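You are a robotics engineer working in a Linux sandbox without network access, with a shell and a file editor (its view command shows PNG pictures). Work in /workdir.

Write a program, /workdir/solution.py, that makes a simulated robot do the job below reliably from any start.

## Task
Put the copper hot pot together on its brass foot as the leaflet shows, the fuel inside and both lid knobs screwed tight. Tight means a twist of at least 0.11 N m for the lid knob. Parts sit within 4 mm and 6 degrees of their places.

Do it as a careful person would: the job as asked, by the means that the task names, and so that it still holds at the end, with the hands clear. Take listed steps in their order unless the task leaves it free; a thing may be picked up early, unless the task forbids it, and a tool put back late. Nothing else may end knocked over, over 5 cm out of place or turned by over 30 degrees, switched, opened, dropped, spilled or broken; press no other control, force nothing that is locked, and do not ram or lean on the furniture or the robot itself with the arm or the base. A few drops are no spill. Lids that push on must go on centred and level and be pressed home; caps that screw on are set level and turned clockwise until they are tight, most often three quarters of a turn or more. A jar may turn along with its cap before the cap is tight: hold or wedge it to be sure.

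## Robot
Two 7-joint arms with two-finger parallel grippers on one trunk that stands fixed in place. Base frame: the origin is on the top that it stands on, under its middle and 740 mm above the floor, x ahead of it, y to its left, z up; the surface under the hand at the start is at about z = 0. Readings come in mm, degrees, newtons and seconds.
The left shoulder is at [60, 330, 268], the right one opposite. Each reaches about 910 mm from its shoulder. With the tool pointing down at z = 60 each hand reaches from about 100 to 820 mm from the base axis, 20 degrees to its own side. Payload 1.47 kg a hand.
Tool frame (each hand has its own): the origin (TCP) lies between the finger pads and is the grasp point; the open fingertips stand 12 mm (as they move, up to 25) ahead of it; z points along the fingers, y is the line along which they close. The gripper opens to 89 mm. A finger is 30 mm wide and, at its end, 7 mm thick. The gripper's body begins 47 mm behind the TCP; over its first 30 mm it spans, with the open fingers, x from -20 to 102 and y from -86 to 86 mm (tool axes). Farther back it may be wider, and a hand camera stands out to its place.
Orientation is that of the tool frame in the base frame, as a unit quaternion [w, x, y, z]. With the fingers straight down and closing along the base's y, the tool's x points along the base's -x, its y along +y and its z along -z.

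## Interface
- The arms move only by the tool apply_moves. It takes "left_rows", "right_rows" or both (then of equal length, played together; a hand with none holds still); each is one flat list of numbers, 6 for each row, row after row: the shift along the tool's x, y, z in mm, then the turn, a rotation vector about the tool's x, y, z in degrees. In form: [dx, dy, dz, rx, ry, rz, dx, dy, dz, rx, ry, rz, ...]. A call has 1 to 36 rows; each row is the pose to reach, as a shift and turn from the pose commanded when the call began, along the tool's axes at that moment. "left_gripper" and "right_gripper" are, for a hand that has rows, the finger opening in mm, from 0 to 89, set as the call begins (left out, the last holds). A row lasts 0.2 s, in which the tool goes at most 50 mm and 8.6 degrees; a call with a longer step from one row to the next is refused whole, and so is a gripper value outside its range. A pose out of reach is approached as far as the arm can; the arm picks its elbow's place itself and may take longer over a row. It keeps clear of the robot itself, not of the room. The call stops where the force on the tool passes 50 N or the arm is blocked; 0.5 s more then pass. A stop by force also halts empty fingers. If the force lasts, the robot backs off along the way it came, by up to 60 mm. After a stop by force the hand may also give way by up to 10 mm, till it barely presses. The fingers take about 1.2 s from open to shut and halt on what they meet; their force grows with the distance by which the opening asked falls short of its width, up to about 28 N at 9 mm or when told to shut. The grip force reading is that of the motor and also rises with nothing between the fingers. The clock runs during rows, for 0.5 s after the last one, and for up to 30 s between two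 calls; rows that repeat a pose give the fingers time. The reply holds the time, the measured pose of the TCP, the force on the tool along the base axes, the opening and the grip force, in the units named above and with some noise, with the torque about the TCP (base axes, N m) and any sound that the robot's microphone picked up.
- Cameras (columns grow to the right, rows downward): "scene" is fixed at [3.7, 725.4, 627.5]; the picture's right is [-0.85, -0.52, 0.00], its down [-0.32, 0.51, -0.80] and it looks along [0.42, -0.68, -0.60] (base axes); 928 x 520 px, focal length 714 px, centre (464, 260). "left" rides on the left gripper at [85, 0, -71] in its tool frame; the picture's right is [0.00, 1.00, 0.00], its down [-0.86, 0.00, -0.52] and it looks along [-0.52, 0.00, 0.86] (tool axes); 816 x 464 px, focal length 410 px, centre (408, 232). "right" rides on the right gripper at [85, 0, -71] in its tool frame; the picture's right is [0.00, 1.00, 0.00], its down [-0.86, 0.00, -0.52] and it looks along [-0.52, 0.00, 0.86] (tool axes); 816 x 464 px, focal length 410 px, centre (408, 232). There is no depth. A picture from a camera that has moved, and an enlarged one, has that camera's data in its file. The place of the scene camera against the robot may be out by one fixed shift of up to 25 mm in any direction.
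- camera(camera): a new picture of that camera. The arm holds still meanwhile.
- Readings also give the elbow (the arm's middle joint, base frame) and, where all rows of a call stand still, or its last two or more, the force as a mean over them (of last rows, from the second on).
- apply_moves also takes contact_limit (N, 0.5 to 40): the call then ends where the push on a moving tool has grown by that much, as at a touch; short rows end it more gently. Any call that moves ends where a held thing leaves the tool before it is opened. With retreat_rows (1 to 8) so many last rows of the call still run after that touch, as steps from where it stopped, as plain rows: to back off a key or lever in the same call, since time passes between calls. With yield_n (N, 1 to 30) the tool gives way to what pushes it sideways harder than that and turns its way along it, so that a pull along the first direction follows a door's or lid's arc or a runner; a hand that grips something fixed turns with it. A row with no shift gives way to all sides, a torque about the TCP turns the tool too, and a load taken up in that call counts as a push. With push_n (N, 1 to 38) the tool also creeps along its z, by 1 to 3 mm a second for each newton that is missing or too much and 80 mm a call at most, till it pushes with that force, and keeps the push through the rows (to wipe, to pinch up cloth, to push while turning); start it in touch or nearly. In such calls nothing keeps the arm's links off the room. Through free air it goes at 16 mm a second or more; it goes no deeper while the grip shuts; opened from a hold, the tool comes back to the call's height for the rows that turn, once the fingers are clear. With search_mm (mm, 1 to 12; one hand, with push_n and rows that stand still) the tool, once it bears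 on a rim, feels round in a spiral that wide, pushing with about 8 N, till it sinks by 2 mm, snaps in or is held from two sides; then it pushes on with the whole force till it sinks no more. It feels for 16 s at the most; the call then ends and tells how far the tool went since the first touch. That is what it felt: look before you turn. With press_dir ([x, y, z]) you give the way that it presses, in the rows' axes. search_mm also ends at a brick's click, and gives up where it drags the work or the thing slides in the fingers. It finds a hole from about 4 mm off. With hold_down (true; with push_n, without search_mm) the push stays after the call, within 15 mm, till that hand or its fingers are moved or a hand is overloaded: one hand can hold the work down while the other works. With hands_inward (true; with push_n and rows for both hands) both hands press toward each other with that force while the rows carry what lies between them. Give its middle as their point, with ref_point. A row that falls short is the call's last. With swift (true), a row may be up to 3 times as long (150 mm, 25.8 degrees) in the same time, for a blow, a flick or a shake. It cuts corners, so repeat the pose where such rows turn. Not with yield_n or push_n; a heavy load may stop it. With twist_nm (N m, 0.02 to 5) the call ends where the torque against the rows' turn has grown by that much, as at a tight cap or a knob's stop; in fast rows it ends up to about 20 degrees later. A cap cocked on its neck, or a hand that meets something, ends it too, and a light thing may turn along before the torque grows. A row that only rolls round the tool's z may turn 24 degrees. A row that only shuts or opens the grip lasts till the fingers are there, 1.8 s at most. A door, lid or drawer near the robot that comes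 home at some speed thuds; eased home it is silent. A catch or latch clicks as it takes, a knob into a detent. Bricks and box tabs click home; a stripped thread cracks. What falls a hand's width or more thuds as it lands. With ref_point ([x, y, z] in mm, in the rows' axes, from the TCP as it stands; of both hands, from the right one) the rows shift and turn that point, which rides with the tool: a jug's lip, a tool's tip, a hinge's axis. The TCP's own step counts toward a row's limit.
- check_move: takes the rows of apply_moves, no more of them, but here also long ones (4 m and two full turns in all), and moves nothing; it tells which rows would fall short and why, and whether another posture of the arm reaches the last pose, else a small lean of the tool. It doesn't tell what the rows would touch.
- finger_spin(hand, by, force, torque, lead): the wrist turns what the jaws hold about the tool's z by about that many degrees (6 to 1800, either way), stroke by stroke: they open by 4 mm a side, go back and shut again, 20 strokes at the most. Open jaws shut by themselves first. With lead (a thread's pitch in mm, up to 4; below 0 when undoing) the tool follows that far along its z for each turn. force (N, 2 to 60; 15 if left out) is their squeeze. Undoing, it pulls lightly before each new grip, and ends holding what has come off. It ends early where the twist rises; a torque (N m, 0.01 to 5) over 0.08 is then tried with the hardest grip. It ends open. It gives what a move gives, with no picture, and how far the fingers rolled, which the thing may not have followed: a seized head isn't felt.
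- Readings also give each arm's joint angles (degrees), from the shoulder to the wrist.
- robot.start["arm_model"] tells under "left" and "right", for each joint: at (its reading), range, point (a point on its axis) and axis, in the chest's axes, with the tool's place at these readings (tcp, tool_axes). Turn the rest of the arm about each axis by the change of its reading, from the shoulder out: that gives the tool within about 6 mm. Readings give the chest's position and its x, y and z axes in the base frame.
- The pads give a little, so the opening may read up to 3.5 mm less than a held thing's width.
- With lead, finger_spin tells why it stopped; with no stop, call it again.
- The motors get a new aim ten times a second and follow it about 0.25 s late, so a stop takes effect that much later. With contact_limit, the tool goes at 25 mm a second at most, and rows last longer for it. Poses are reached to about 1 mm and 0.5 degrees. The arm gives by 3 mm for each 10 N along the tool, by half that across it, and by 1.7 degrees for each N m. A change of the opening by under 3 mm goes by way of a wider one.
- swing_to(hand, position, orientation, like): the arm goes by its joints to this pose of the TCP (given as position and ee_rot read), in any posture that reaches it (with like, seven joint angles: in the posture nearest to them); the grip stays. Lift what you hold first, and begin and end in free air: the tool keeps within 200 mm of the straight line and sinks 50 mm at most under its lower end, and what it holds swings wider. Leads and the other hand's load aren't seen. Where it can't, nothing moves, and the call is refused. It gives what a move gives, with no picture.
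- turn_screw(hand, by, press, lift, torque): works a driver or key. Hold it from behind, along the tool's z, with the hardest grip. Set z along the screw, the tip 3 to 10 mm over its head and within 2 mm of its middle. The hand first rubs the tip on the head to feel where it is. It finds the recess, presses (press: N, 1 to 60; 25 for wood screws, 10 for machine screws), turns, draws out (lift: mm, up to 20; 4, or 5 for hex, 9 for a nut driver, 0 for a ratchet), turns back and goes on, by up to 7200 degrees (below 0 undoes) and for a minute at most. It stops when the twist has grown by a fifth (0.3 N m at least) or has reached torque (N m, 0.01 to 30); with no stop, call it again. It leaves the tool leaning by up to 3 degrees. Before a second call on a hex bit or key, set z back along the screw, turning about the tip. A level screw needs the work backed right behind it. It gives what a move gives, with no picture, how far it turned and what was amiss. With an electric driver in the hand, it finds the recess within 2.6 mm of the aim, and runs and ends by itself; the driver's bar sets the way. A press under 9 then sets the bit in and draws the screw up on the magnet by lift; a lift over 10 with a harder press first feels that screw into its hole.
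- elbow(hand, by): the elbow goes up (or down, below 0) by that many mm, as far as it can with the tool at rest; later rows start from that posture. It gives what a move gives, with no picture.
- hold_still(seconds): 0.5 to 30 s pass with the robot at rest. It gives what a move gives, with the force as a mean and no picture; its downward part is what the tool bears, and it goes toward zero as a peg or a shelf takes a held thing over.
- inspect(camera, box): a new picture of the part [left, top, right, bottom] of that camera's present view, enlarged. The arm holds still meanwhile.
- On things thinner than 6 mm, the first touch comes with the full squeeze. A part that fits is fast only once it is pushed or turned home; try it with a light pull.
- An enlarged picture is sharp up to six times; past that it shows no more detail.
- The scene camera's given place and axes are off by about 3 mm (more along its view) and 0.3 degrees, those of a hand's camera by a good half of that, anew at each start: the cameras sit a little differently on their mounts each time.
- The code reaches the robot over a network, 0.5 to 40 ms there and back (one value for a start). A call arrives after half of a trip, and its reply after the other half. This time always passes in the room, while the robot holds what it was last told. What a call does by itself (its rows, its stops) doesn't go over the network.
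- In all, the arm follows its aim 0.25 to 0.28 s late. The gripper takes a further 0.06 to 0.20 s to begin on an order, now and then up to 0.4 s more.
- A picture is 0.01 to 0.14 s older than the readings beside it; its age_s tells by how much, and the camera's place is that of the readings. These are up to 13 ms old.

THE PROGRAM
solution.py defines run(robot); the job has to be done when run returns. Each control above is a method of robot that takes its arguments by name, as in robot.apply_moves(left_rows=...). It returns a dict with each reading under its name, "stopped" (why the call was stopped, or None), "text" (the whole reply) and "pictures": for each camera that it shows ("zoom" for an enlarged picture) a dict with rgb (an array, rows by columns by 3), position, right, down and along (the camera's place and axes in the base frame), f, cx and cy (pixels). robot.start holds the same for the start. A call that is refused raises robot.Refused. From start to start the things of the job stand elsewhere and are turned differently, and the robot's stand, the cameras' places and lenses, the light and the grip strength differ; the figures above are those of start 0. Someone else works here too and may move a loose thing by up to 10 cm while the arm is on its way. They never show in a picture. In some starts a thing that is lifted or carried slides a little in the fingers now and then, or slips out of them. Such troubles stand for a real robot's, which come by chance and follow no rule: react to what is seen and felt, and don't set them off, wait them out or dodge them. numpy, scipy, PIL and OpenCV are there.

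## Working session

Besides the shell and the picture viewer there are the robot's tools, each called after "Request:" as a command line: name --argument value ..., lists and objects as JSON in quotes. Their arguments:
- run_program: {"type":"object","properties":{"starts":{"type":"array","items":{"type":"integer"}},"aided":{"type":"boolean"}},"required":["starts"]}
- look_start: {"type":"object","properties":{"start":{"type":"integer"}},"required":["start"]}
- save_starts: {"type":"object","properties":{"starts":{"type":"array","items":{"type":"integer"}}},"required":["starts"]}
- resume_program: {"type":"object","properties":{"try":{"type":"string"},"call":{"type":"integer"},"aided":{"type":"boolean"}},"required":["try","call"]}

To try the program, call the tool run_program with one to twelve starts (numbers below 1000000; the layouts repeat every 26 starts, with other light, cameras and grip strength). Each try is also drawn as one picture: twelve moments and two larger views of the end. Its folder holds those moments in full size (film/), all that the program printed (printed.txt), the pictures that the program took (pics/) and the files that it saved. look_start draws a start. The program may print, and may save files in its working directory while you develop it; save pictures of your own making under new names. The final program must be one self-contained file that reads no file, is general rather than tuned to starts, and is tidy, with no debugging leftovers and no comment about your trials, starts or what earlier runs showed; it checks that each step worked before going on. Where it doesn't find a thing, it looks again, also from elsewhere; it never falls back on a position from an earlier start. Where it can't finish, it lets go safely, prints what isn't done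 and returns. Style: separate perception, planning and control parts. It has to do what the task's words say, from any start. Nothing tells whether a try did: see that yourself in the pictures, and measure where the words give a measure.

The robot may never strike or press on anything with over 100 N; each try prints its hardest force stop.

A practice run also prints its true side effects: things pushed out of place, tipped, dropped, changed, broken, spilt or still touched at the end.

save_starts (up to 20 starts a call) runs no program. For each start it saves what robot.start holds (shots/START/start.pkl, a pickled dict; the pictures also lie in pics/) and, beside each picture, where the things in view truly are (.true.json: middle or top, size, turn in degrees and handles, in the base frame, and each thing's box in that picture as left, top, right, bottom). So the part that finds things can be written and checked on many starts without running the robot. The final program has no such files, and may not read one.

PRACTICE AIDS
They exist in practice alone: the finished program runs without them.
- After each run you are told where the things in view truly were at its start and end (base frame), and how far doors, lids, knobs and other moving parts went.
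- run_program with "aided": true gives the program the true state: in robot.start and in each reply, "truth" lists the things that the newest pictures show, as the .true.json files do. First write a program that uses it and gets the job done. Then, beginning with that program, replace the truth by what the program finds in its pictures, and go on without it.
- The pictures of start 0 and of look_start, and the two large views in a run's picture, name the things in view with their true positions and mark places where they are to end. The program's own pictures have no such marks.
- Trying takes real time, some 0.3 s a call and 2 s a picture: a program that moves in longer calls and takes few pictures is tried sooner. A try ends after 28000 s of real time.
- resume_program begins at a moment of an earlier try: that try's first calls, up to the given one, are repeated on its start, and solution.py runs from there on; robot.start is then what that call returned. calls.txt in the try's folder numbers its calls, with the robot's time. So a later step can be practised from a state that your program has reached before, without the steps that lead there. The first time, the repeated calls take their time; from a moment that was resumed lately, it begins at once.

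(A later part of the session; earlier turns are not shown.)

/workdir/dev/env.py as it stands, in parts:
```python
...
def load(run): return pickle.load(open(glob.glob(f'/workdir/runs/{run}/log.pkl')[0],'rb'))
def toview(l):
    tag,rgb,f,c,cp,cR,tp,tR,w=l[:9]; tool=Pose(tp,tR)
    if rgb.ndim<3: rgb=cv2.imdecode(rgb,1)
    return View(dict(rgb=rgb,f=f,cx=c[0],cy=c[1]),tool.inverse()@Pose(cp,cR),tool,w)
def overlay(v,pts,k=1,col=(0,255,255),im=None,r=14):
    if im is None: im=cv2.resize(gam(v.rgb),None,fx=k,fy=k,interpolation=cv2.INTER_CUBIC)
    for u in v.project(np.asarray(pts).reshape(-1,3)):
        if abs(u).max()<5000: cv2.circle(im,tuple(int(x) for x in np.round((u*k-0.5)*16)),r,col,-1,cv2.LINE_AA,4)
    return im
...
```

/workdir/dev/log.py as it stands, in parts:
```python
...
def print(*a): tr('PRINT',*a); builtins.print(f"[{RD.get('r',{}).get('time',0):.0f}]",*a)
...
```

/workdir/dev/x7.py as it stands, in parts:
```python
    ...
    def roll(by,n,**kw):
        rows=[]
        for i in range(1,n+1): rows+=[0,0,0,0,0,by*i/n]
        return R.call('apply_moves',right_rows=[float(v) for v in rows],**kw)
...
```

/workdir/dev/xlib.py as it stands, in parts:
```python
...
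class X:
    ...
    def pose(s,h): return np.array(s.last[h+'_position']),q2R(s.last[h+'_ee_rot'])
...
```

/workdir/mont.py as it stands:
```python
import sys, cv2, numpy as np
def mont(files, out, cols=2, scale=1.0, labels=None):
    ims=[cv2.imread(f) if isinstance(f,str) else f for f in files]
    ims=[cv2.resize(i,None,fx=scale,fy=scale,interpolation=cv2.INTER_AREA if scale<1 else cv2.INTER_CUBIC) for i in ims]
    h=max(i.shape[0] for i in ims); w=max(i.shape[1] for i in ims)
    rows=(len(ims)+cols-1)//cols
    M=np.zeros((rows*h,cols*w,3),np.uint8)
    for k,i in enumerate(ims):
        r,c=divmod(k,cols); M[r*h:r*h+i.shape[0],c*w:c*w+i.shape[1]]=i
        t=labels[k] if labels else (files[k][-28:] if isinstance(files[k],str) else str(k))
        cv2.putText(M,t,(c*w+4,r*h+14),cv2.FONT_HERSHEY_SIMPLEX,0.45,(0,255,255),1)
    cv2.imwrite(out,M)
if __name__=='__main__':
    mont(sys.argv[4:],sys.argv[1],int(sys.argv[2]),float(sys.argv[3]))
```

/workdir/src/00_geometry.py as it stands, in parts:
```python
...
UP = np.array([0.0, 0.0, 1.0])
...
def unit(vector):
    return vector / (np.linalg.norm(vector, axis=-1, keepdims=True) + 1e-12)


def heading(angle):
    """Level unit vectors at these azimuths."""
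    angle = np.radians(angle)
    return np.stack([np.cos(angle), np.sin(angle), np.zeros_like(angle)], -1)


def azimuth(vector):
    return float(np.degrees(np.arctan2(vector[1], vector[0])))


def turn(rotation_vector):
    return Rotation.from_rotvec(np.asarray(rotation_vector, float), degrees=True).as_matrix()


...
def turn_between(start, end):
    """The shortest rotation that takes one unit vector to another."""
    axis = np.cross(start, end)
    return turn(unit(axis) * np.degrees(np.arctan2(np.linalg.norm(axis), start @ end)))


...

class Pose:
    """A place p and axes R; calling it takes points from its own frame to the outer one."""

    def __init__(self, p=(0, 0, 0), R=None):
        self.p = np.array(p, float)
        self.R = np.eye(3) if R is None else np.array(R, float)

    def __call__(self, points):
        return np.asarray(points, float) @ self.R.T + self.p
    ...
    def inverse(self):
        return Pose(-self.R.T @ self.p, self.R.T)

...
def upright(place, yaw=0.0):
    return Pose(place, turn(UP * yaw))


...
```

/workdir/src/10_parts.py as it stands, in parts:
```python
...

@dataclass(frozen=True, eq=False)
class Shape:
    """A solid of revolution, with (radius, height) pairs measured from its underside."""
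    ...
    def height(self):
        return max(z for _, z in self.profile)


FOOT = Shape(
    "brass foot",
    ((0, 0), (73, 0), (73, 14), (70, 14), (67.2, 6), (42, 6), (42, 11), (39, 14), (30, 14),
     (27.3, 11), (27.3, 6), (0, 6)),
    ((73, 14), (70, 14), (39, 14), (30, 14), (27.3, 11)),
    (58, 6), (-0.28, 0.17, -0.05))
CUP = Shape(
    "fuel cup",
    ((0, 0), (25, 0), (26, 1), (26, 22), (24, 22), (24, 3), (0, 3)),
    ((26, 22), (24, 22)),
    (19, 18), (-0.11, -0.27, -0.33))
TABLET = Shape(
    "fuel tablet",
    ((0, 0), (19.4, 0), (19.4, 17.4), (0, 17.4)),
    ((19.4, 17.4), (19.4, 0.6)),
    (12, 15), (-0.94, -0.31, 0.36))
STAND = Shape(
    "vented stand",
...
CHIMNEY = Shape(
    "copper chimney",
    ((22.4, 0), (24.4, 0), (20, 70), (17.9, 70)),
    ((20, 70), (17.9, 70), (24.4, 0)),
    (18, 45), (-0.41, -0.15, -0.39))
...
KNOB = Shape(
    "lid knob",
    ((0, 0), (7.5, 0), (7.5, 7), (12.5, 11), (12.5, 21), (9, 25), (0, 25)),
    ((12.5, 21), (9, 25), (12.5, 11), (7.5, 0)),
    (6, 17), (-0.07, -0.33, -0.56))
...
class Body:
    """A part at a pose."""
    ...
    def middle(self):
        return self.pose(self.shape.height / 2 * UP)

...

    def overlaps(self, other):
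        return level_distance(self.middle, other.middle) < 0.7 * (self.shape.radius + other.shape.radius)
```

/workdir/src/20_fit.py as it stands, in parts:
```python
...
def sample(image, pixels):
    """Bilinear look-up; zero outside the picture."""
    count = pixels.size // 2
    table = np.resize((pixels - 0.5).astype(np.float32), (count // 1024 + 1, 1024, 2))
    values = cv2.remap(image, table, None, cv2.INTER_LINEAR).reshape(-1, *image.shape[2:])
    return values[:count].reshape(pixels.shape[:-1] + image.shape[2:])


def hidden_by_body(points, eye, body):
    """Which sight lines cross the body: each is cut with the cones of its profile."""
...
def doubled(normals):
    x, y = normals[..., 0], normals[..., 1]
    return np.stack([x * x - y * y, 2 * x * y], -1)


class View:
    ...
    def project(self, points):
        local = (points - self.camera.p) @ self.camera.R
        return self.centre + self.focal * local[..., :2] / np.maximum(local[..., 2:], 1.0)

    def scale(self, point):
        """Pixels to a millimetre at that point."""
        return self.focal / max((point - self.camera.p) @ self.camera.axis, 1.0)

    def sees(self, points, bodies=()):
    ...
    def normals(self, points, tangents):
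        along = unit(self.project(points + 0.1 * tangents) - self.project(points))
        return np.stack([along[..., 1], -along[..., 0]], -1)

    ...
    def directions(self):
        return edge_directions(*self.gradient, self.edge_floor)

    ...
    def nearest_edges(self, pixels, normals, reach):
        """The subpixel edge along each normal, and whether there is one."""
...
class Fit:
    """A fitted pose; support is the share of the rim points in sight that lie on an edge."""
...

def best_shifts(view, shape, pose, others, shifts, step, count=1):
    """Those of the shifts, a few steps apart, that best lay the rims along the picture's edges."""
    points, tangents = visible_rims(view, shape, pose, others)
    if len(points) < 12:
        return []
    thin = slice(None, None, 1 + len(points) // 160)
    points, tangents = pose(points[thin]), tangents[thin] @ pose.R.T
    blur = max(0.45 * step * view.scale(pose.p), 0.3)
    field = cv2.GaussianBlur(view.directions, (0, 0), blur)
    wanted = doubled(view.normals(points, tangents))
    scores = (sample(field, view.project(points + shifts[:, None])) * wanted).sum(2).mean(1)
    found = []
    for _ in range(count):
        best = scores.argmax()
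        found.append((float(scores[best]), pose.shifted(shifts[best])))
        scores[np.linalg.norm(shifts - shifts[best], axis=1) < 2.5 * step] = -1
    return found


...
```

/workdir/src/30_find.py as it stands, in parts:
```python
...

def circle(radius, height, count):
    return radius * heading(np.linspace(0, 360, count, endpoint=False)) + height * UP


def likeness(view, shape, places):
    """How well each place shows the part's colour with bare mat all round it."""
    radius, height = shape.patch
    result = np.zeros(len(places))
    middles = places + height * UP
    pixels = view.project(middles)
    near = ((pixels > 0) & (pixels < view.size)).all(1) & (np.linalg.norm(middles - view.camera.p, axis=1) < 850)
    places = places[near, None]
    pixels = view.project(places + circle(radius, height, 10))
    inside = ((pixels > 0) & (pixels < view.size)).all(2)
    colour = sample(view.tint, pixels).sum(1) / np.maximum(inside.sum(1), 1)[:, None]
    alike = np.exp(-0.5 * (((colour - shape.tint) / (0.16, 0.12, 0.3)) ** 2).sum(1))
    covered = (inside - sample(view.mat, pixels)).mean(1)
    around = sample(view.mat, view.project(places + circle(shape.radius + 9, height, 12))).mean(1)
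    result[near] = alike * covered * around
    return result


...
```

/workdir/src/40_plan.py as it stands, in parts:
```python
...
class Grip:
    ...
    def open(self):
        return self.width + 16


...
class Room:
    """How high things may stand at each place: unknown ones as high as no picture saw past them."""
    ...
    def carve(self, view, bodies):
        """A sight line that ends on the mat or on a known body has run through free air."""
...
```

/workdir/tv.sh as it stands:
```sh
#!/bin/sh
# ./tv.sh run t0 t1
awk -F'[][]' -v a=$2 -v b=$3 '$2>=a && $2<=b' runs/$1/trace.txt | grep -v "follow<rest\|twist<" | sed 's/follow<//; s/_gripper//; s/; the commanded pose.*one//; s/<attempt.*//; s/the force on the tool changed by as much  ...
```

View /workdir/v/a.png

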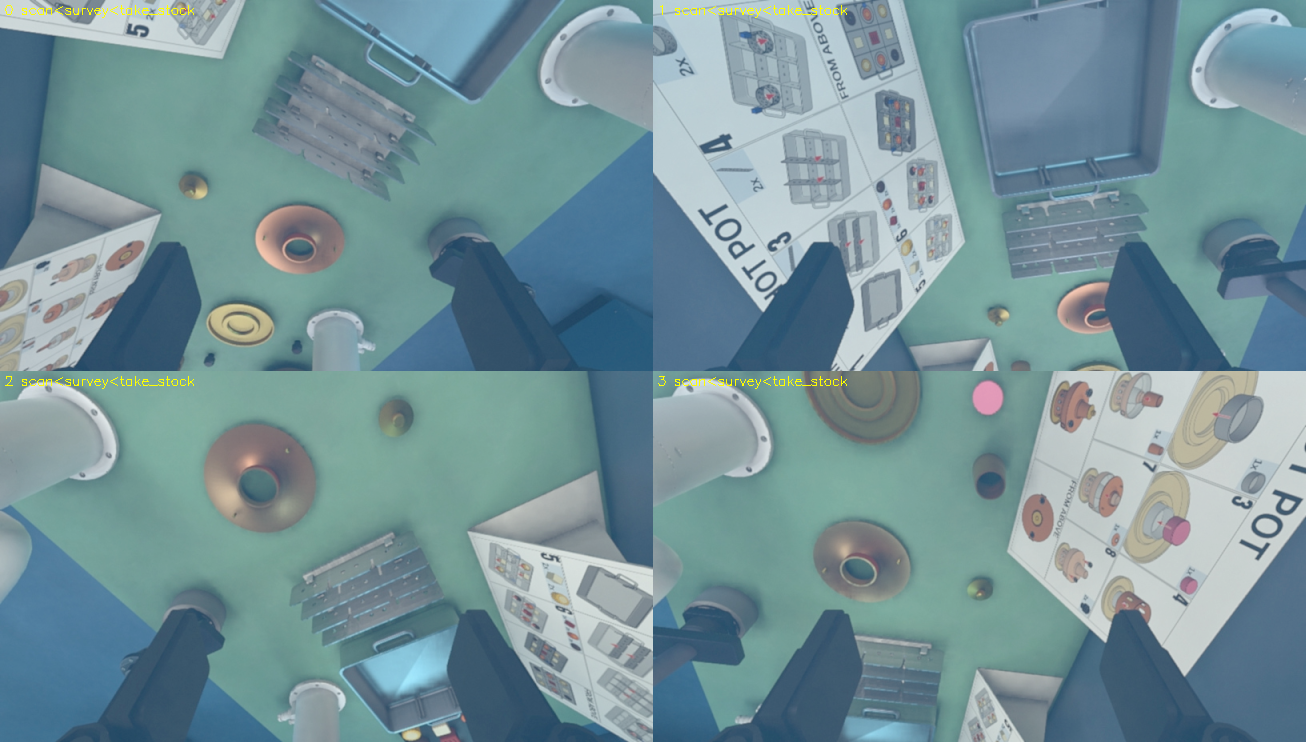

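```bash
cd /workdir && python3 - <<'E'
import json,glob,collections
d=collections.defaultdict(list)
for s in range(26):
    seen={}
    for f in glob.glob(f'shots/{s}/pics/*.true.json'):
        j=json.load(open(f)); j=j if isinstance(j,list) else j.get('things',j)
        for t in (j if isinstance(j,list) else j.values()):
            seen[t['name']]=t
    for n,t in seen.items(): d[n].append((s,t))
for n,v in d.items():
    print(n,len(v),{k:x for k,x in v[0][1].items() if k not in('name','box')} if len(v)<26 or 'eaf' in n else '')
E
./tv.sh 016_start20 440 458 200; grep -h "force" runs/016_start20/printed.txt | head -2; ls runs/016_start20 runs/016_start20/film
```

```text
brass foot 26 
fuel cup 26 
fuel tablet 26 
vented stand 26 
copper bowl 26 
copper chimney 26 
ring lid 26 
brass damper 26 
lid knob 26 
copper pot leaflet 22 {'centre': [632.0, 48.0, 133.0], 'size': [420.0, 193.0, 265.0], 'yaw': -89.0, 'tilt': 0, 'foot_top_z': [0.0, 265.0]}
slotted divider 23 {'centre': [346.0, -456.0, 37.0], 'size': [225.0, 2.0, 54.0], 'yaw': 0.0, 'tilt': 0, 'foot_top_z': [10.0, 64.0]}
bitter melon ring 14 {'centre': [375.0, 508.0, 13.0], 'size': [42.0, 42.0, 18.0], 'yaw': 141.0, 'tilt': 0, 'foot_top_z': [4.0, 22.0]}
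divider rack 14 {'centre': [346.0, -439.0, 14.0], 'size': [125.0, 170.0, 28.0], 'yaw': -90.0, 'tilt': 0, 'foot_top_z': [0.0, 28.0]}
food tray 3 {'centre': [266.0, 545.0, 6.0], 'size': [150.0, 300.0, 11.0], 'yaw': -90.0, 'tilt': 0, 'foot_top_z': [0.0, 11.0]}
skewer leaflet 1 {'centre': [609.0, 655.0, 133.0], 'size': [420.0, 193.0, 265.0], 'yaw': -90.0, 'tilt': 0, 'foot_top_z': [0.0, 265.0]}
nine-cell pot leaflet 1 {'centre': [630.0, -645.0, 133.0], 'size': [420.0, 193.0, 265.0], 'yaw': -90.0, 'tilt': 0, 'foot_top_z': [0.0, 265.0]}
pierced corn round 3 {'centre': [303.0, 682.0, 17.0], 'size': [43.0, 43.0, 25.0], 'yaw': 124.0, 'tilt': 0, 'foot_top_z': [4.0, 29.0]}
pierced lotus slice 1 {'centre': [208.0, 795.0, 12.0], 'size': [52.0, 52.0, 15.0], 'yaw': 141.0, 'tilt': 0, 'foot_top_z': [4.0, 19.0]}
fish cake tube 1 {'centre': [131.0, 795.0, 17.0], 'size': [28.0, 28.0, 26.0], 'yaw': 141.0, 'tilt': 0, 'foot_top_z': [4.0, 30.0]}
[ 442.9] mv l 4 {} -> [295.4 469.4 150.3] yaw 51 J7 23 w 24.9 F [0.4, 0.5, 0.9] Tz -0.11 screw_knob
[ 444.1] mv l 1 {'left': 38.9} -> [295.4 469.4 150.2] yaw 51 J7 23 w 38.3 F [0.6, 0.3, -0.1] Tz -0.04 set_fingers<release
[ 445.2] mv l 3 {} -> [295.6 469.3 175.1] yaw 51 J7 23 w 38.3 F [-0.5, -0.2, -0.1] Tz 0.01 move<line<rise
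[ 447.3] mv l 4 {'left': 89.0} -> [302.6 481.8 233.6] yaw 52 J7 22 w 88.5 F [0.7, 0.0, 0.2] Tz 0.03 move<travel<go_and_see
[ 448.0] look 54 look_at<go_and_see<check_fitted
[ 448.0] look 55 check_fitted
[ 448.0] fit_standing 55 ring lid guess [249.8 422.4 106.2] -> [250.4 423.7 106.2] yaw 45.5 tilt 0.0 sup 0.89 n 223
[ 448.0] fit_standing 54 lid knob guess [295.2 470. 117.4] -> [295.3 470.1 114.6] yaw 96.6 tilt 0.2 sup 0.86 n 118
[ 448.0] PRINT lid [ 2.4 3.2 106.2] turned 0.3, knob r 64.6 z 8.4
[ 448.0] PRINT The lid knob is fitted.
[ 450.9] mv l 7 {'left': 89.0} -> [223.8 617.2 330.4] yaw 83 J7 30 w 88.5 F [0.4, -0.2, 0.4] Tz 0.01 move<travel<park
[ 450.9] check r right hand would fall short: row 13, 14, 15 (row 13: the arm is stretched; short by 34.0 mm and 6.0 degrees; no clear posture reaches the last pose from here)
[ 450.9] check r right hand would fall short: row 13, 14, 15 (row 13: the arm is stretched; short by 34.0 mm and 6.0 degrees; no clear posture reaches the last pose from here)
[ 450.9] check r right hand would fall short: row 13, 14, 15 (row 13: the arm is stretched; short by 34.0 mm and 6.0 degrees; no clear posture reaches the last pose from here)
[ 450.9] check r right hand would fall short: row 13, 14, 15 (row 13: the arm is stretched; short by 34.0 mm and 7.0 degrees; no clear posture reaches the last pose from here)
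[ 450.9] check r right hand would fall short: row 13, 14, 15 (row 13: the arm is stretched; short by 34.0 mm and 5.0 degrees; no clear posture reaches the last pose from here)
[ 450.9] check r right hand would fall short: row 13, 14, 15 (row 13: the arm is stretched; short by 42.0 mm and 9.0 degrees; no clear posture reaches the last pose from here)
[ 450.9] check r right hand would fall short: row 13, 14, 15 (row 13: the arm is stretched; short by 34.0 mm and 5.0 degrees; no clear posture reaches the last pose from here)
[ 450.9] check r right hand would fall short: row 13, 14, 15 (row 13: the arm is stretched; short by 34.0 mm and 5.0 degrees; no clear posture reaches the last pose from here)
[ 450.9] check r right hand would fall short: row 13, 14, 15 (row 13: the arm is stretched; short by 39.0 mm and 2.0 degrees; no clear posture reaches the last pose from here)
[ 450.9] check r right hand would fall short: row 13, 14, 15 (row 13: the arm is stretched; short by 39.0 mm and 3.0 degrees; no clear posture reaches the last pose from here)
[ 450.9] check r right hand would fall short: row 13, 14, 15 (row 13: the arm is stretched; short by 39.0 mm and 4.0 degrees; no clear posture reaches the last pose from here)
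[ 450.9] check r right hand would fall short: row 13, 14, 15 (row 13: the arm is stretched; short by 38.0 mm and 94.0 degrees; no clear posture reaches the last pose from here)
[ 450.9] check r right hand would fall short: row 13, 14, 15 (row 13: the arm is stretched; short by 39.0 mm and 4.0 degrees; no clear posture reaches the last pose from here)
[ 450.9] check r right hand would fall short: row 13, 14, 15 (row 13: the arm is stretched; short by 39.0 mm and 2.0 degrees; no clear posture reaches the last pose from here)
[ 450.9] check r right hand would fall short: row 13, 14, 15 (row 13: the arm is stretched; short by 38.0 mm and 4.0 degrees; no clear posture reaches the last pose from here)
[ 450.9] check r right hand would fall short: row 13, 14, 15 (row 13: the arm is stretched; short by 39.0 mm and 3.0 degrees; no clear posture reaches the last pose from here)
[ 450.9] check r right hand would fall short: row 13, 14, 15 (row 13: the arm is stretched; short by 39.0 mm and 3.0 degrees; no clear posture reaches the last pose from here)
[ 450.9] check r right hand would fall short: row 13, 14, 15 (row 13: the arm is stretched; short by 34.0 mm and 4.0 degrees; no clear posture reaches the last pose from here)
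[ 450.9] check r right hand would fall short: row 13, 14, 15 (row 13: the arm is stretched; short by 34.0 mm and 5.0 degrees; no clear posture reaches the last pose from here)
[ 450.9] check r right hand would fall short: row 13, 14, 15 (row 13: the arm is stretched; short by 39.0 mm and 4.0 degrees; no clear posture reaches the last pose from here)
[ 450.9] check r right hand would fall short: row 13, 14, 15 (row 13: the arm is stretched; short by 39.0 mm and 5.0 degrees; no clear posture reaches the last pose from here)
[ 450.9] check r right hand would fall short: row 13, 14, 15 (row 13: the arm is stretched; short by 39.0 mm and 2.0 degrees; no clear posture reaches the last pose from here)
[ 450.9] check r right hand would fall short: row 13, 14, 15 (row 13: the arm is stretched; short by 31.0 mm and 76.0 degrees; no clear posture reaches the last pose from here)
[ 450.9] check r right hand would fall short: row 13, 14, 15 (row 13: the arm is stretched; short by 39.0 mm and 1.0 degrees; no clear posture reaches the last pose from here)
[ 450.9] plan lid knob [108.8 426. 0. ] None
[ 456.1] mv r 36 {'right': 89.0} -> [ 583.2 -317.7 310.5] yaw -4 J7 -3 w 88.9 F [-0.4, 1.4, -0.2] Tz -0.01 stopped in row 23 (right hand): the force on the tool passed its limit at 54 N (the readings 
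[ 456.1] PRINT Setback: stopped in row 23 (right hand): the force on the tool passed its limit at 54 N (the readings are from after the stop).
[ 456.9] mv r 1 {} -> [ 582.8 -320.4 311.3] yaw -4 J7 -3 w 88.9 F [-0.2, 0.7, 0.2] Tz -0.03 recover<persist<build
[ 456.9] check r right hand would fall short: row 7, 8, 9 (row 7: the arm is stretched; short by 68.0 mm and 12.0 degrees; no clear posture reaches the last pose from here)
[ 456.9] check r right hand would fall short: row 7, 8, 9 (row 7: the arm is stretched; short by 69.0 mm and 12.0 degrees; no clear posture reaches the last pose from here)
[ 456.9] check r right hand would fall short: row 7, 8, 9 (row 7: the arm is stretched; short by 57.0 mm and 9.0 degrees; no clear posture reaches the last pose from here)
[ 456.9] check r right hand would fall short: row 7, 8, 9 (row 7: the arm is stretched; short by 71.0 mm and 14.0 degrees; no clear posture reaches the last pose from here)
[ 456.9] check r right hand would fall short: row 7, 8, 9 (row 7: the arm is stretched; short by 64.0 mm and 9.0 degrees; no clear posture reaches the last pose from here)
[ 456.9] check r right hand would fall short: row 7, 8, 9 (row 7: the arm is stretched; short by 77.0 mm and 16.0 degrees; no clear posture reaches the last pose from here)
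[ 456.9] check r right hand would fall short: row 7, 8, 9 (row 7: the arm is stretched; short by 57.0 mm and 7.0 degrees; no clear posture reaches the last pose from here)
[ 456.9] check r right hand would fall short: row 7, 8, 9 (row 7: the arm is stretched; short by 57.0 mm and 6.0 degrees; no clear posture reaches the last pose from here)
[ 456.9] check r right hand would fall short: row 7, 8, 9 (row 7: the arm is stretched; short by 57.0 mm and 2.0 degrees; no clear posture reaches the last pose from here)
[ 456.9] check r right hand would fall short: row 7, 8, 9 (row 7: the arm is stretched; short by 80.0 mm and 18.0 degrees; no clear posture reaches the last pose from here)
[ 456.9] check r right hand would fall short: row 7, 8, 9 (row 7: the arm is stretched; short by 53.0 mm and 1.0 degrees; no clear posture reaches the last pose from here)
[ 456.9] check r right hand would fall short: row 7, 8, 9 (row 7: the arm is stretched; short by 44.0 mm and 2.0 degrees; no clear posture reaches the last pose from here)
[ 456.9] check r right hand would fall short: row 7, 8, 9 (row 7: the arm is stretched; short by 53.0 mm and 3.0 degrees; no clear posture reaches the last pose from here)
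[ 456.9] check r right hand would fall short: row 7, 8, 9 (row 7: the arm is stretched; short by 57.0 mm and 1.0 degrees; no clear posture reaches the last pose from here)
[ 456.9] check r right hand would fall short: row 7, 8, 9 (row 7: the arm is stretched; short by 52.0 mm and 5.0 degrees; no clear posture reaches the last pose from here)
[ 456.9] check r right hand would fall short: row 7, 8, 9 (row 7: the arm is stretched; short by 57.0 mm and 6.0 degrees; no clear posture reaches the last pose from here)
[ 456.9] check r right hand would fall short: row 7, 8, 9 (row 7: the arm is stretched; short by 57.0 mm and 3.0 degrees; no clear posture reaches the last pose from here)
[ 456.9] check r right hand would fall short: row 7, 8, 9 (row 7: the arm is stretched; short by 57.0 mm and 0.0 degrees; no clear posture reaches the last pose from here)
[ 456.9] check r right hand would fall short: row 7, 8, 9 (row 7: the arm is stretched; short by 52.0 mm and 0.0 degrees; no clear posture reaches the last pose from here)
[ 456.9] check r right hand would fall short: row 7, 8, 9 (row 7: the arm is stretched; short by 53.0 mm and 1.0 degrees; no clear posture reaches the last pose from here)
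[ 456.9] check r right hand would fall short: row 7, 8, 9 (row 7: the arm is stretched; short by 54.0 mm and 4.0 degrees; no clear posture reaches the last pose from here)
[ 456.9] check r right hand would fall short: row 7, 8, 9 (row 7: the arm is stretched; short by 77.0 mm and 18.0 degrees; no clear posture reaches the last pose from here)
[ 456.9] check r right hand would fall short: row 7, 8, 9 (row 7: the arm is stretched; short by 64.0 mm and 4.0 degrees; no clear posture reaches the last pose from here)
[ 456.9] check r right hand would fall short: row 7, 8, 9 (row 7: the arm is stretched; short by 67.0 mm and 6.0 degrees; no clear posture reaches the last pose from here)
[ 456.9] plan lid knob [108.8 426. 0. ] None
[456] Setback: stopped in row 23 (right hand): the force on the tool passed its limit at 54 N (the readings are from after the stop); the commanded pose is now the measured one.
[458] Setback: stopped in row 4 (right hand): the force on the tool passed its limit at 50 N (the readings are from after the stop); the commanded pose is now the measured one.
runs/016_start20:
calls.txt
film
film.png
log.pkl
pics
printed.txt
solution.py
trace.txt

runs/016_start20/film:
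00_0s.png
01_25s.png
02_56s.png
03_78s.png
04_102s.png
05_132s.png
06_158s.png
07_199s.png
08_248s.png
09_309s.png
10_384s.png
11_473s.png
```

```bash
cd /workdir && cp -r src src_v1 && python3 - <<'E'
import re
p='src/10_parts.py'; s=open(p).read()
s=s.replace('''        return max(z for _, z in self.profile)

''','''        return max(z for _, z in self.profile)

    @cached_property
    def size(self):
        """From its middle to its farthest point."""
        return max(np.hypot(r, z - self.height / 2) for r, z in self.profile)

    @cached_property
    def distances(self):
        """Signed distance from the section, in quarter millimetres of radius and of height + FAR_OFF."""
        solid = np.zeros((int(4 * (self.height + 2 * FAR_OFF)), int(4 * (self.radius + FAR_OFF))), np.uint8)
        cv2.fillPoly(solid, [np.rint(4 * np.add(self.profile, (0, FAR_OFF))).astype(np.int32)], 1)
        return (cv2.distanceTransform(1 - solid, cv2.DIST_L2, 5) - cv2.distanceTransform(solid, cv2.DIST_L2, 5)) / 4

    @cached_property
    def corners(self):
        """Points on the circles through the corners of its profile."""
        return np.concatenate([circle(r, z, 16) for r, z in self.profile])

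''',1)
s=s.replace('''@dataclass(frozen=True, eq=False)
class Shape:''','''FAR_OFF = 60.0              # distances from a part are told apart up to this


@dataclass(frozen=True, eq=False)
class Shape:''')
s=s.replace('((0, 0), (7.5, 0), (7.5, 7), (12.5, 11), (12.5, 21), (9, 25), (0, 25))','((0, 11), (2.7, 11), (2.7, 0), (7.5, 0), (7.5, 7), (12.5, 11), (12.5, 21), (9, 25), (0, 25))')
s=s.replace('''    def overlaps(self, other):''','''    def distance(self, points):
        local = self.pose.inverse()(points)
        cells = np.stack([local[..., 2] + FAR_OFF, np.hypot(local[..., 0], local[..., 1])], -1) * 4
        cells = np.clip(cells, 0, np.array(self.shape.distances.shape) - 1).astype(int)
        return self.shape.distances[cells[..., 0], cells[..., 1]]

    def overlaps(self, other):''')
s+='''
def clearance(points, bodies):
    """Each point's distance from the table or the nearest body."""
    return np.min([points[..., 2], *(body.distance(points) for body in bodies)], 0)

'''
open(p,'w').write(s)
p='src/00_geometry.py'; s=open(p).read()
s=s.replace('''class Pose:''','''def circle(radius, height, count):
    return radius * heading(np.linspace(0, 360, count, endpoint=False)) + height * UP


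def grid(*ranges):
    return np.stack(np.meshgrid(*ranges, indexing="ij"), -1).reshape(-1, len(ranges))


def span(half, step):
    count = int(round(half / step))
    return np.arange(-count, count + 1) * step


class Pose:''')
open(p,'w').write(s)
p='src/20_fit.py'; s=open(p).read()
s=re.sub(r'def grid\(.*?def best_shifts','def best_shifts',s,flags=re.S)
open(p,'w').write(s)
p='src/30_find.py'; s=open(p).read()
s=re.sub(r'def circle\(.*?def likeness','def likeness',s,flags=re.S)
open(p,'w').write(s)
E
cat > src/35_fallen.py <<'E'

# ======================================================================================
# Perception: parts that have fallen, in any pose
# ======================================================================================

def outline_points(shape, eye, spacing):
    """Points and tangents of the creases and contour lines that the shape turns to an eye in its own frame."""
    corners = np.array(shape.profile, float)
    sides = np.roll(corners, -1, 0) - corners
    points, tangents = [], []
    for (radius, height), before, side in zip(corners, np.roll(sides, 1, 0), sides):
        if radius > 0 and unit(before) @ unit(side) < 0.82:
            angles = np.linspace(0, 360, int(2 * np.pi * radius / spacing) + 1, endpoint=False)
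            points.append(radius * heading(angles) + height * UP)
            tangents.append(heading(angles + 90))
        cosine = (radius + side[0] / side[1] * (eye[2] - height)) / np.hypot(*eye[:2]) if side[1] > 0 else 1
        if abs(cosine) < 1:
            count = int(np.linalg.norm(side) / spacing) + 1
            for outward in heading(azimuth(eye) + np.degrees(np.arccos(cosine)) * np.array([1, -1])):
                along = side[0] * outward + side[1] * UP
                points.append(radius * outward + height * UP + (np.arange(count)[:, None] + 0.5) / count * along)
                tangents.append(np.tile(unit(along), (count, 1)))
    return np.concatenate(points), np.concatenate(tangents)


def visible_outline(view, body, spacing, others=None):
    """The part of the outline that the body itself does not hide, nor the others if they are given."""
    points, tangents = outline_points(body.shape, body.pose.inverse()(view.camera.p), spacing)
    points, tangents = body.pose(points), tangents @ body.pose.R.T
    seen = ~hidden_by_body(points, view.camera.p, body) if others is None else view.sees(points, [body, *others])
    return points[seen], tangents[seen]


def new_edges(view, bodies):
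    """The picture's edges, less those that the known bodies account for."""
    known = np.zeros_like(view.directions)
    for body in bodies:
        points, tangents = visible_outline(view, body, 0.7, [other for other in bodies if other is not body])
        width = int(1.2 * view.scale(body.middle)) + 2
        for pixel, direction in zip(view.project(points).astype(int), doubled(view.normals(points, tangents))):
            cv2.circle(known, pixel.tolist(), width, direction.tolist(), -1)
    return view.directions * ((view.directions * known).sum(2, keepdims=True) <= 0.5 * np.linalg.norm(view.directions, axis=2, keepdims=True))


class Evidence:
    """Several views of a place, and how well a part's outline lies on their new edges."""

    def __init__(self, views, shape, others):
        self.views, self.shape, self.others = views, shape, others
        self.edges = [new_edges(view, others) for view in views]
        self.fields = []

    def blur(self, place, length):
        self.fields = [cv2.GaussianBlur(edges, (0, 0), max(length * view.scale(place), 0.5))
                       for view, edges in zip(self.views, self.edges)]

    def scores(self, body, shifts, turns=None, others=None):
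        """The score of the body after each of the shifts and turns about its middle."""
        total = np.zeros(len(shifts))
        for view, field in zip(self.views, self.fields):
            points, tangents = visible_outline(view, body, self.shape.size / 5, others)
            wanted = doubled(view.normals(points, tangents))
            offsets = points - body.middle if turns is None else (points - body.middle) @ turns.transpose(0, 2, 1)
            pixels = view.project(offsets.astype(np.float32) + (body.middle + shifts[:, None]).astype(np.float32))
            total += np.einsum("spk,pk->s", sample(field, pixels), wanted) / (len(points) + 15)
        return total / len(self.views)

    def support(self, body):
        hits, count = 0, 0
        for view in self.views:
            points, tangents = visible_outline(view, body, self.shape.size / 15, self.others)
            if len(points):
                reach = max(0.7 * view.scale(body.middle), 1.0)
                hits += view.nearest_edges(view.project(points), view.normals(points, tangents), reach)[1].sum()
                count += len(points)
        return Fit(body.pose, hits / (count + 20), count)


def sphere(count):
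    """Unit vectors spread evenly over all directions."""
    heights = np.linspace(1, -1, count)
    return np.sqrt(1 - heights ** 2)[:, None] * heading(137.508 * np.arange(count)) + heights[:, None] * UP


def lying_at(shape, middle, axis):
    axes = turn_between(UP, unit(axis + [1e-6, 0, 0]))
    return Body(shape, Pose(middle - shape.height / 2 * axes[:, 2], axes))


def fit_fallen(views, shape, place, reach, others):
    """Locate a part that rests in any pose within reach of the place, from several views."""
    evidence = Evidence(views, shape, others)
    step = shape.size / 6
    top = max([0] + [body.middle[2] + body.shape.height / 2 for body in others]) + shape.size
    middles = [*place[:2], 0] + grid(span(reach, step), span(reach, step), np.arange(shape.height / 2, top, 1.5 * step))
    middles = middles[(np.linalg.norm((middles - place)[:, :2], axis=1) < reach) & (clearance(middles, others) < shape.size)]
    for view in views:
        mat = cv2.blur(view.mat, (int(shape.size * view.scale(place)) + 1,) * 2)
        middles = middles[sample(mat, view.project(middles)) < 0.9]
    if not len(middles):
        return Fit(upright(place), 0.0, 0)
    evidence.blur(place, 0.5 * step)
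    found = []
    for axis in sphere(140):
        body = lying_at(shape, middles.mean(0), axis)
        gaps = clearance(middles[:, None] + body.pose(shape.corners[::3]) - body.middle, ()).min(1)
        chosen = middles[gaps > -step]
        if len(chosen):
            scores = evidence.scores(body, chosen - body.middle)
            found += [(scores[index], lying_at(shape, chosen[index], axis)) for index in np.argsort(-scores)[:2]]
    random = np.random.default_rng(0)
    for keep, spread in ((60, 0.6), (30, 0.4), (15, 0.25), (8, 0.15), (5, 0.08), (4, 0.04), (4, 0.02)):
        evidence.blur(place, 0.6 * spread * step)
        bodies = [body for _, body in sorted(found, key=lambda entry: -entry[0])[:keep]]
        found = []
        for body in bodies:
            for _ in range(2):
                changes = random.normal(0, spread * step, (300, 6)) * np.linspace(0, 1, 300)[:, None] ** 0.5
                turns = turn(np.degrees(1.5 * changes[:, 3:] / shape.size))
                scores = evidence.scores(body, changes[:, :3], turns, others)
                best = scores.argmax()
                body = lying_at(shape, body.middle + changes[best, :3], turns[best] @ body.pose.axis)
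            found.append((scores[best], body))
    score, body = max(found, key=lambda entry: entry[0])
    fit = evidence.support(body); fit.score = score; fit.middles = len(middles)
    return fit

E
cat > dev/f1.py <<'E'
exec(open('/workdir/dev/env.py').read())
ims=[]
for run,ids,sh,place in (('015_start0',(44,45),CHIMNEY,(348,-21,20)),('016_start6',(51,53,50),KNOB,(404,160,12))):
    LOG,F=load(run); vs=[toview(LOG[i]) for i in ids]
    t=time.time(); f=fit_fallen(vs,sh,np.array(place,float)+[9,-7,0],40,[]); b=Body(sh,f.pose)
    print(run,b.middle,b.pose.axis,f'tilt {b.pose.tilt:.1f} sup {f.support:.2f} score {f.score:.2f} n {f.middles} t {time.time()-t:.1f}')
    for v in vs[:2]: ims.append(overlay(v,visible_outline(v,b,1.5,[])[0],r=16))
mont(ims,'v/a.png',2,0.7)
E
python3 dev/f1.py
```

```text
015_start0 [348.1  -21.56  24.08] [ 0.7  -0.71 -0.07] tilt 94.2 sup 0.89 score 0.68 n 96 t 2.3
016_start6 [404.06 160.81  13.27] [-0.02 -0.01 -1.  ] tilt 178.7 sup 0.79 score 0.62 n 172 t 4.4
```

View /workdir/v/a.png

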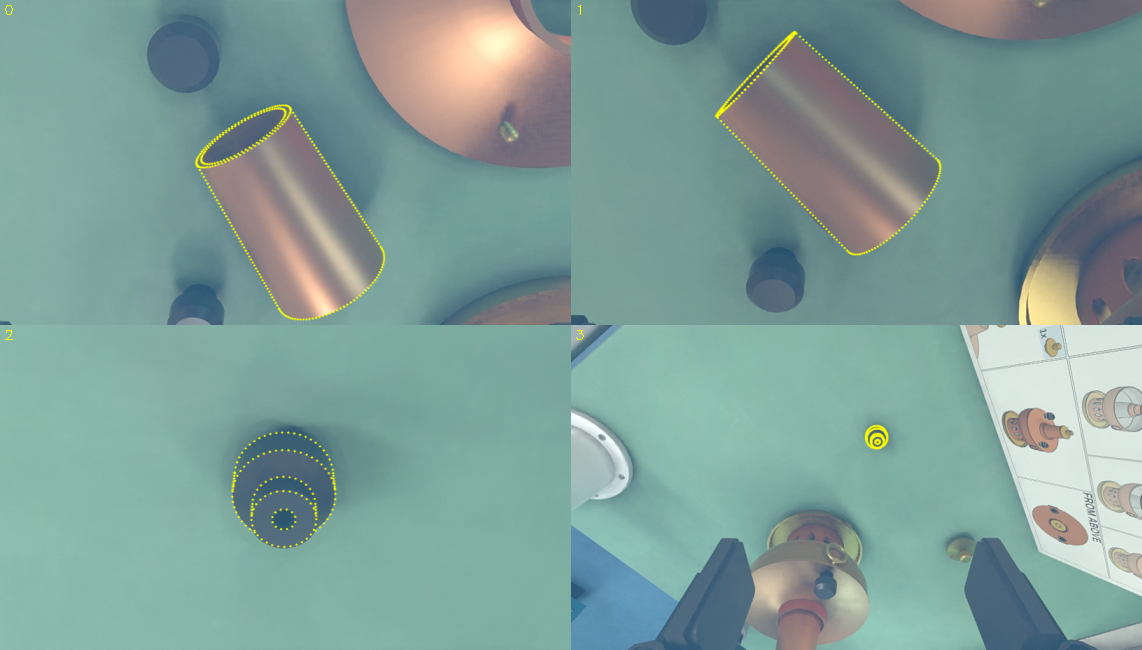

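```bash
cd /workdir && cat > dev/f2.py <<'E'
exec(open('/workdir/dev/env.py').read())
import json
for d in sorted(glob.glob('runs/016_*')):
    LOG,F=load(d[5:]); r=Room()
    for l in LOG[:6]: r.carve(toview(l),[])
    xs=r.cells[r.heights==0][:,0]
    print(d[5:],xs.max(),np.sort(xs)[-20],end=' | ')
E
python3 dev/f2.py; echo; grep -h "plan " runs/016_*/trace.txt | grep -o "best [0-9.]*" | awk '{print $2}' | sort -n | awk '{a[NR]=$1} END{for(i=1;i<=10;i++) printf "%s ",a[int(NR*i/10)]; print ""}'; ./tv.sh 016_start20 240 252 170
```

```text
016_start0 712.0 712.0 | 016_start10 712.0 712.0 | 016_start11 712.0 712.0 | 016_start12 712.0 712.0 | 016_start15 712.0 712.0 | 016_start2 672.0 664.0 | 016_start20 672.0 672.0 | 016_start4 712.0 712.0 | 016_start6 712.0 712.0 | 016_start7 712.0 712.0 | 016_start8 712.0 712.0 | 016_start9 712.0 712.0 | 
0.01 0.01 0.01 0.02 0.03 0.05 0.10 0.18 0.34 1.85 
[ 242.7] mv l 21 {} -> [248.7 421.1 224. ] yaw -90 J7 -108 w 43.2 F [0.0, -0.3, -0.4] Tz 0.02 move<travel<seat
[ 243.4] look 41 look_at<seat
[ 243.4] fit_held 41 copper chimney guess [248.7 420.7 148. ] -> [249.1 421. 148. ] yaw 30.0 tilt 0.4 sup 0.99 n 146
[ 243.4] fit_standing 41 copper bowl guess [249.2 421.3 55.8] -> [249.3 420.9 55.8] yaw -134.6 tilt 0.0 sup 0.98 n 150
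[ 244.7] mv l 1 {} -> [249. 420.1 224.6] yaw -90 J7 -108 w 43.2 F [-0.3, -0.8, -0.7] Tz 0.02 move<line<seat
[ 247.6] mv l 12 {'contact_limit': 4} -> [248.4 422.1 194.3] yaw -90 J7 -108 w 43.2 F [0.0, -0.2, 2.6] Tz 0.01 lower<seat
[ 247.6] PRINT The copper chimney stopped 0.2 mm over its seat.
[ 248.9] mv l 4 {} -> [248.8 420.9 225. ] yaw -90 J7 -108 w 43.2 F [-0.6, -0.3, -1.3] Tz 0.0 move<line<seat
[ 249.7] look 42 look_at<seat
[ 249.7] fit_held 42 copper chimney guess [249.5 420.5 148.8] -> [249.5 420.6 148.8] yaw 30.0 tilt 0.1 sup 0.98 n 146
[ 249.7] fit_standing 42 copper bowl guess [249.3 420.9 55.8] -> [249.2 421. 55.8] yaw -134.6 tilt 0.0 sup 0.94 n 149
[ 250.9] mv l 1 {} -> [248.8 420.9 224.8] yaw -90 J7 -108 w 43.2 F [-1.0, 0.4, -0.5] Tz -0.02 move<line<seat
```

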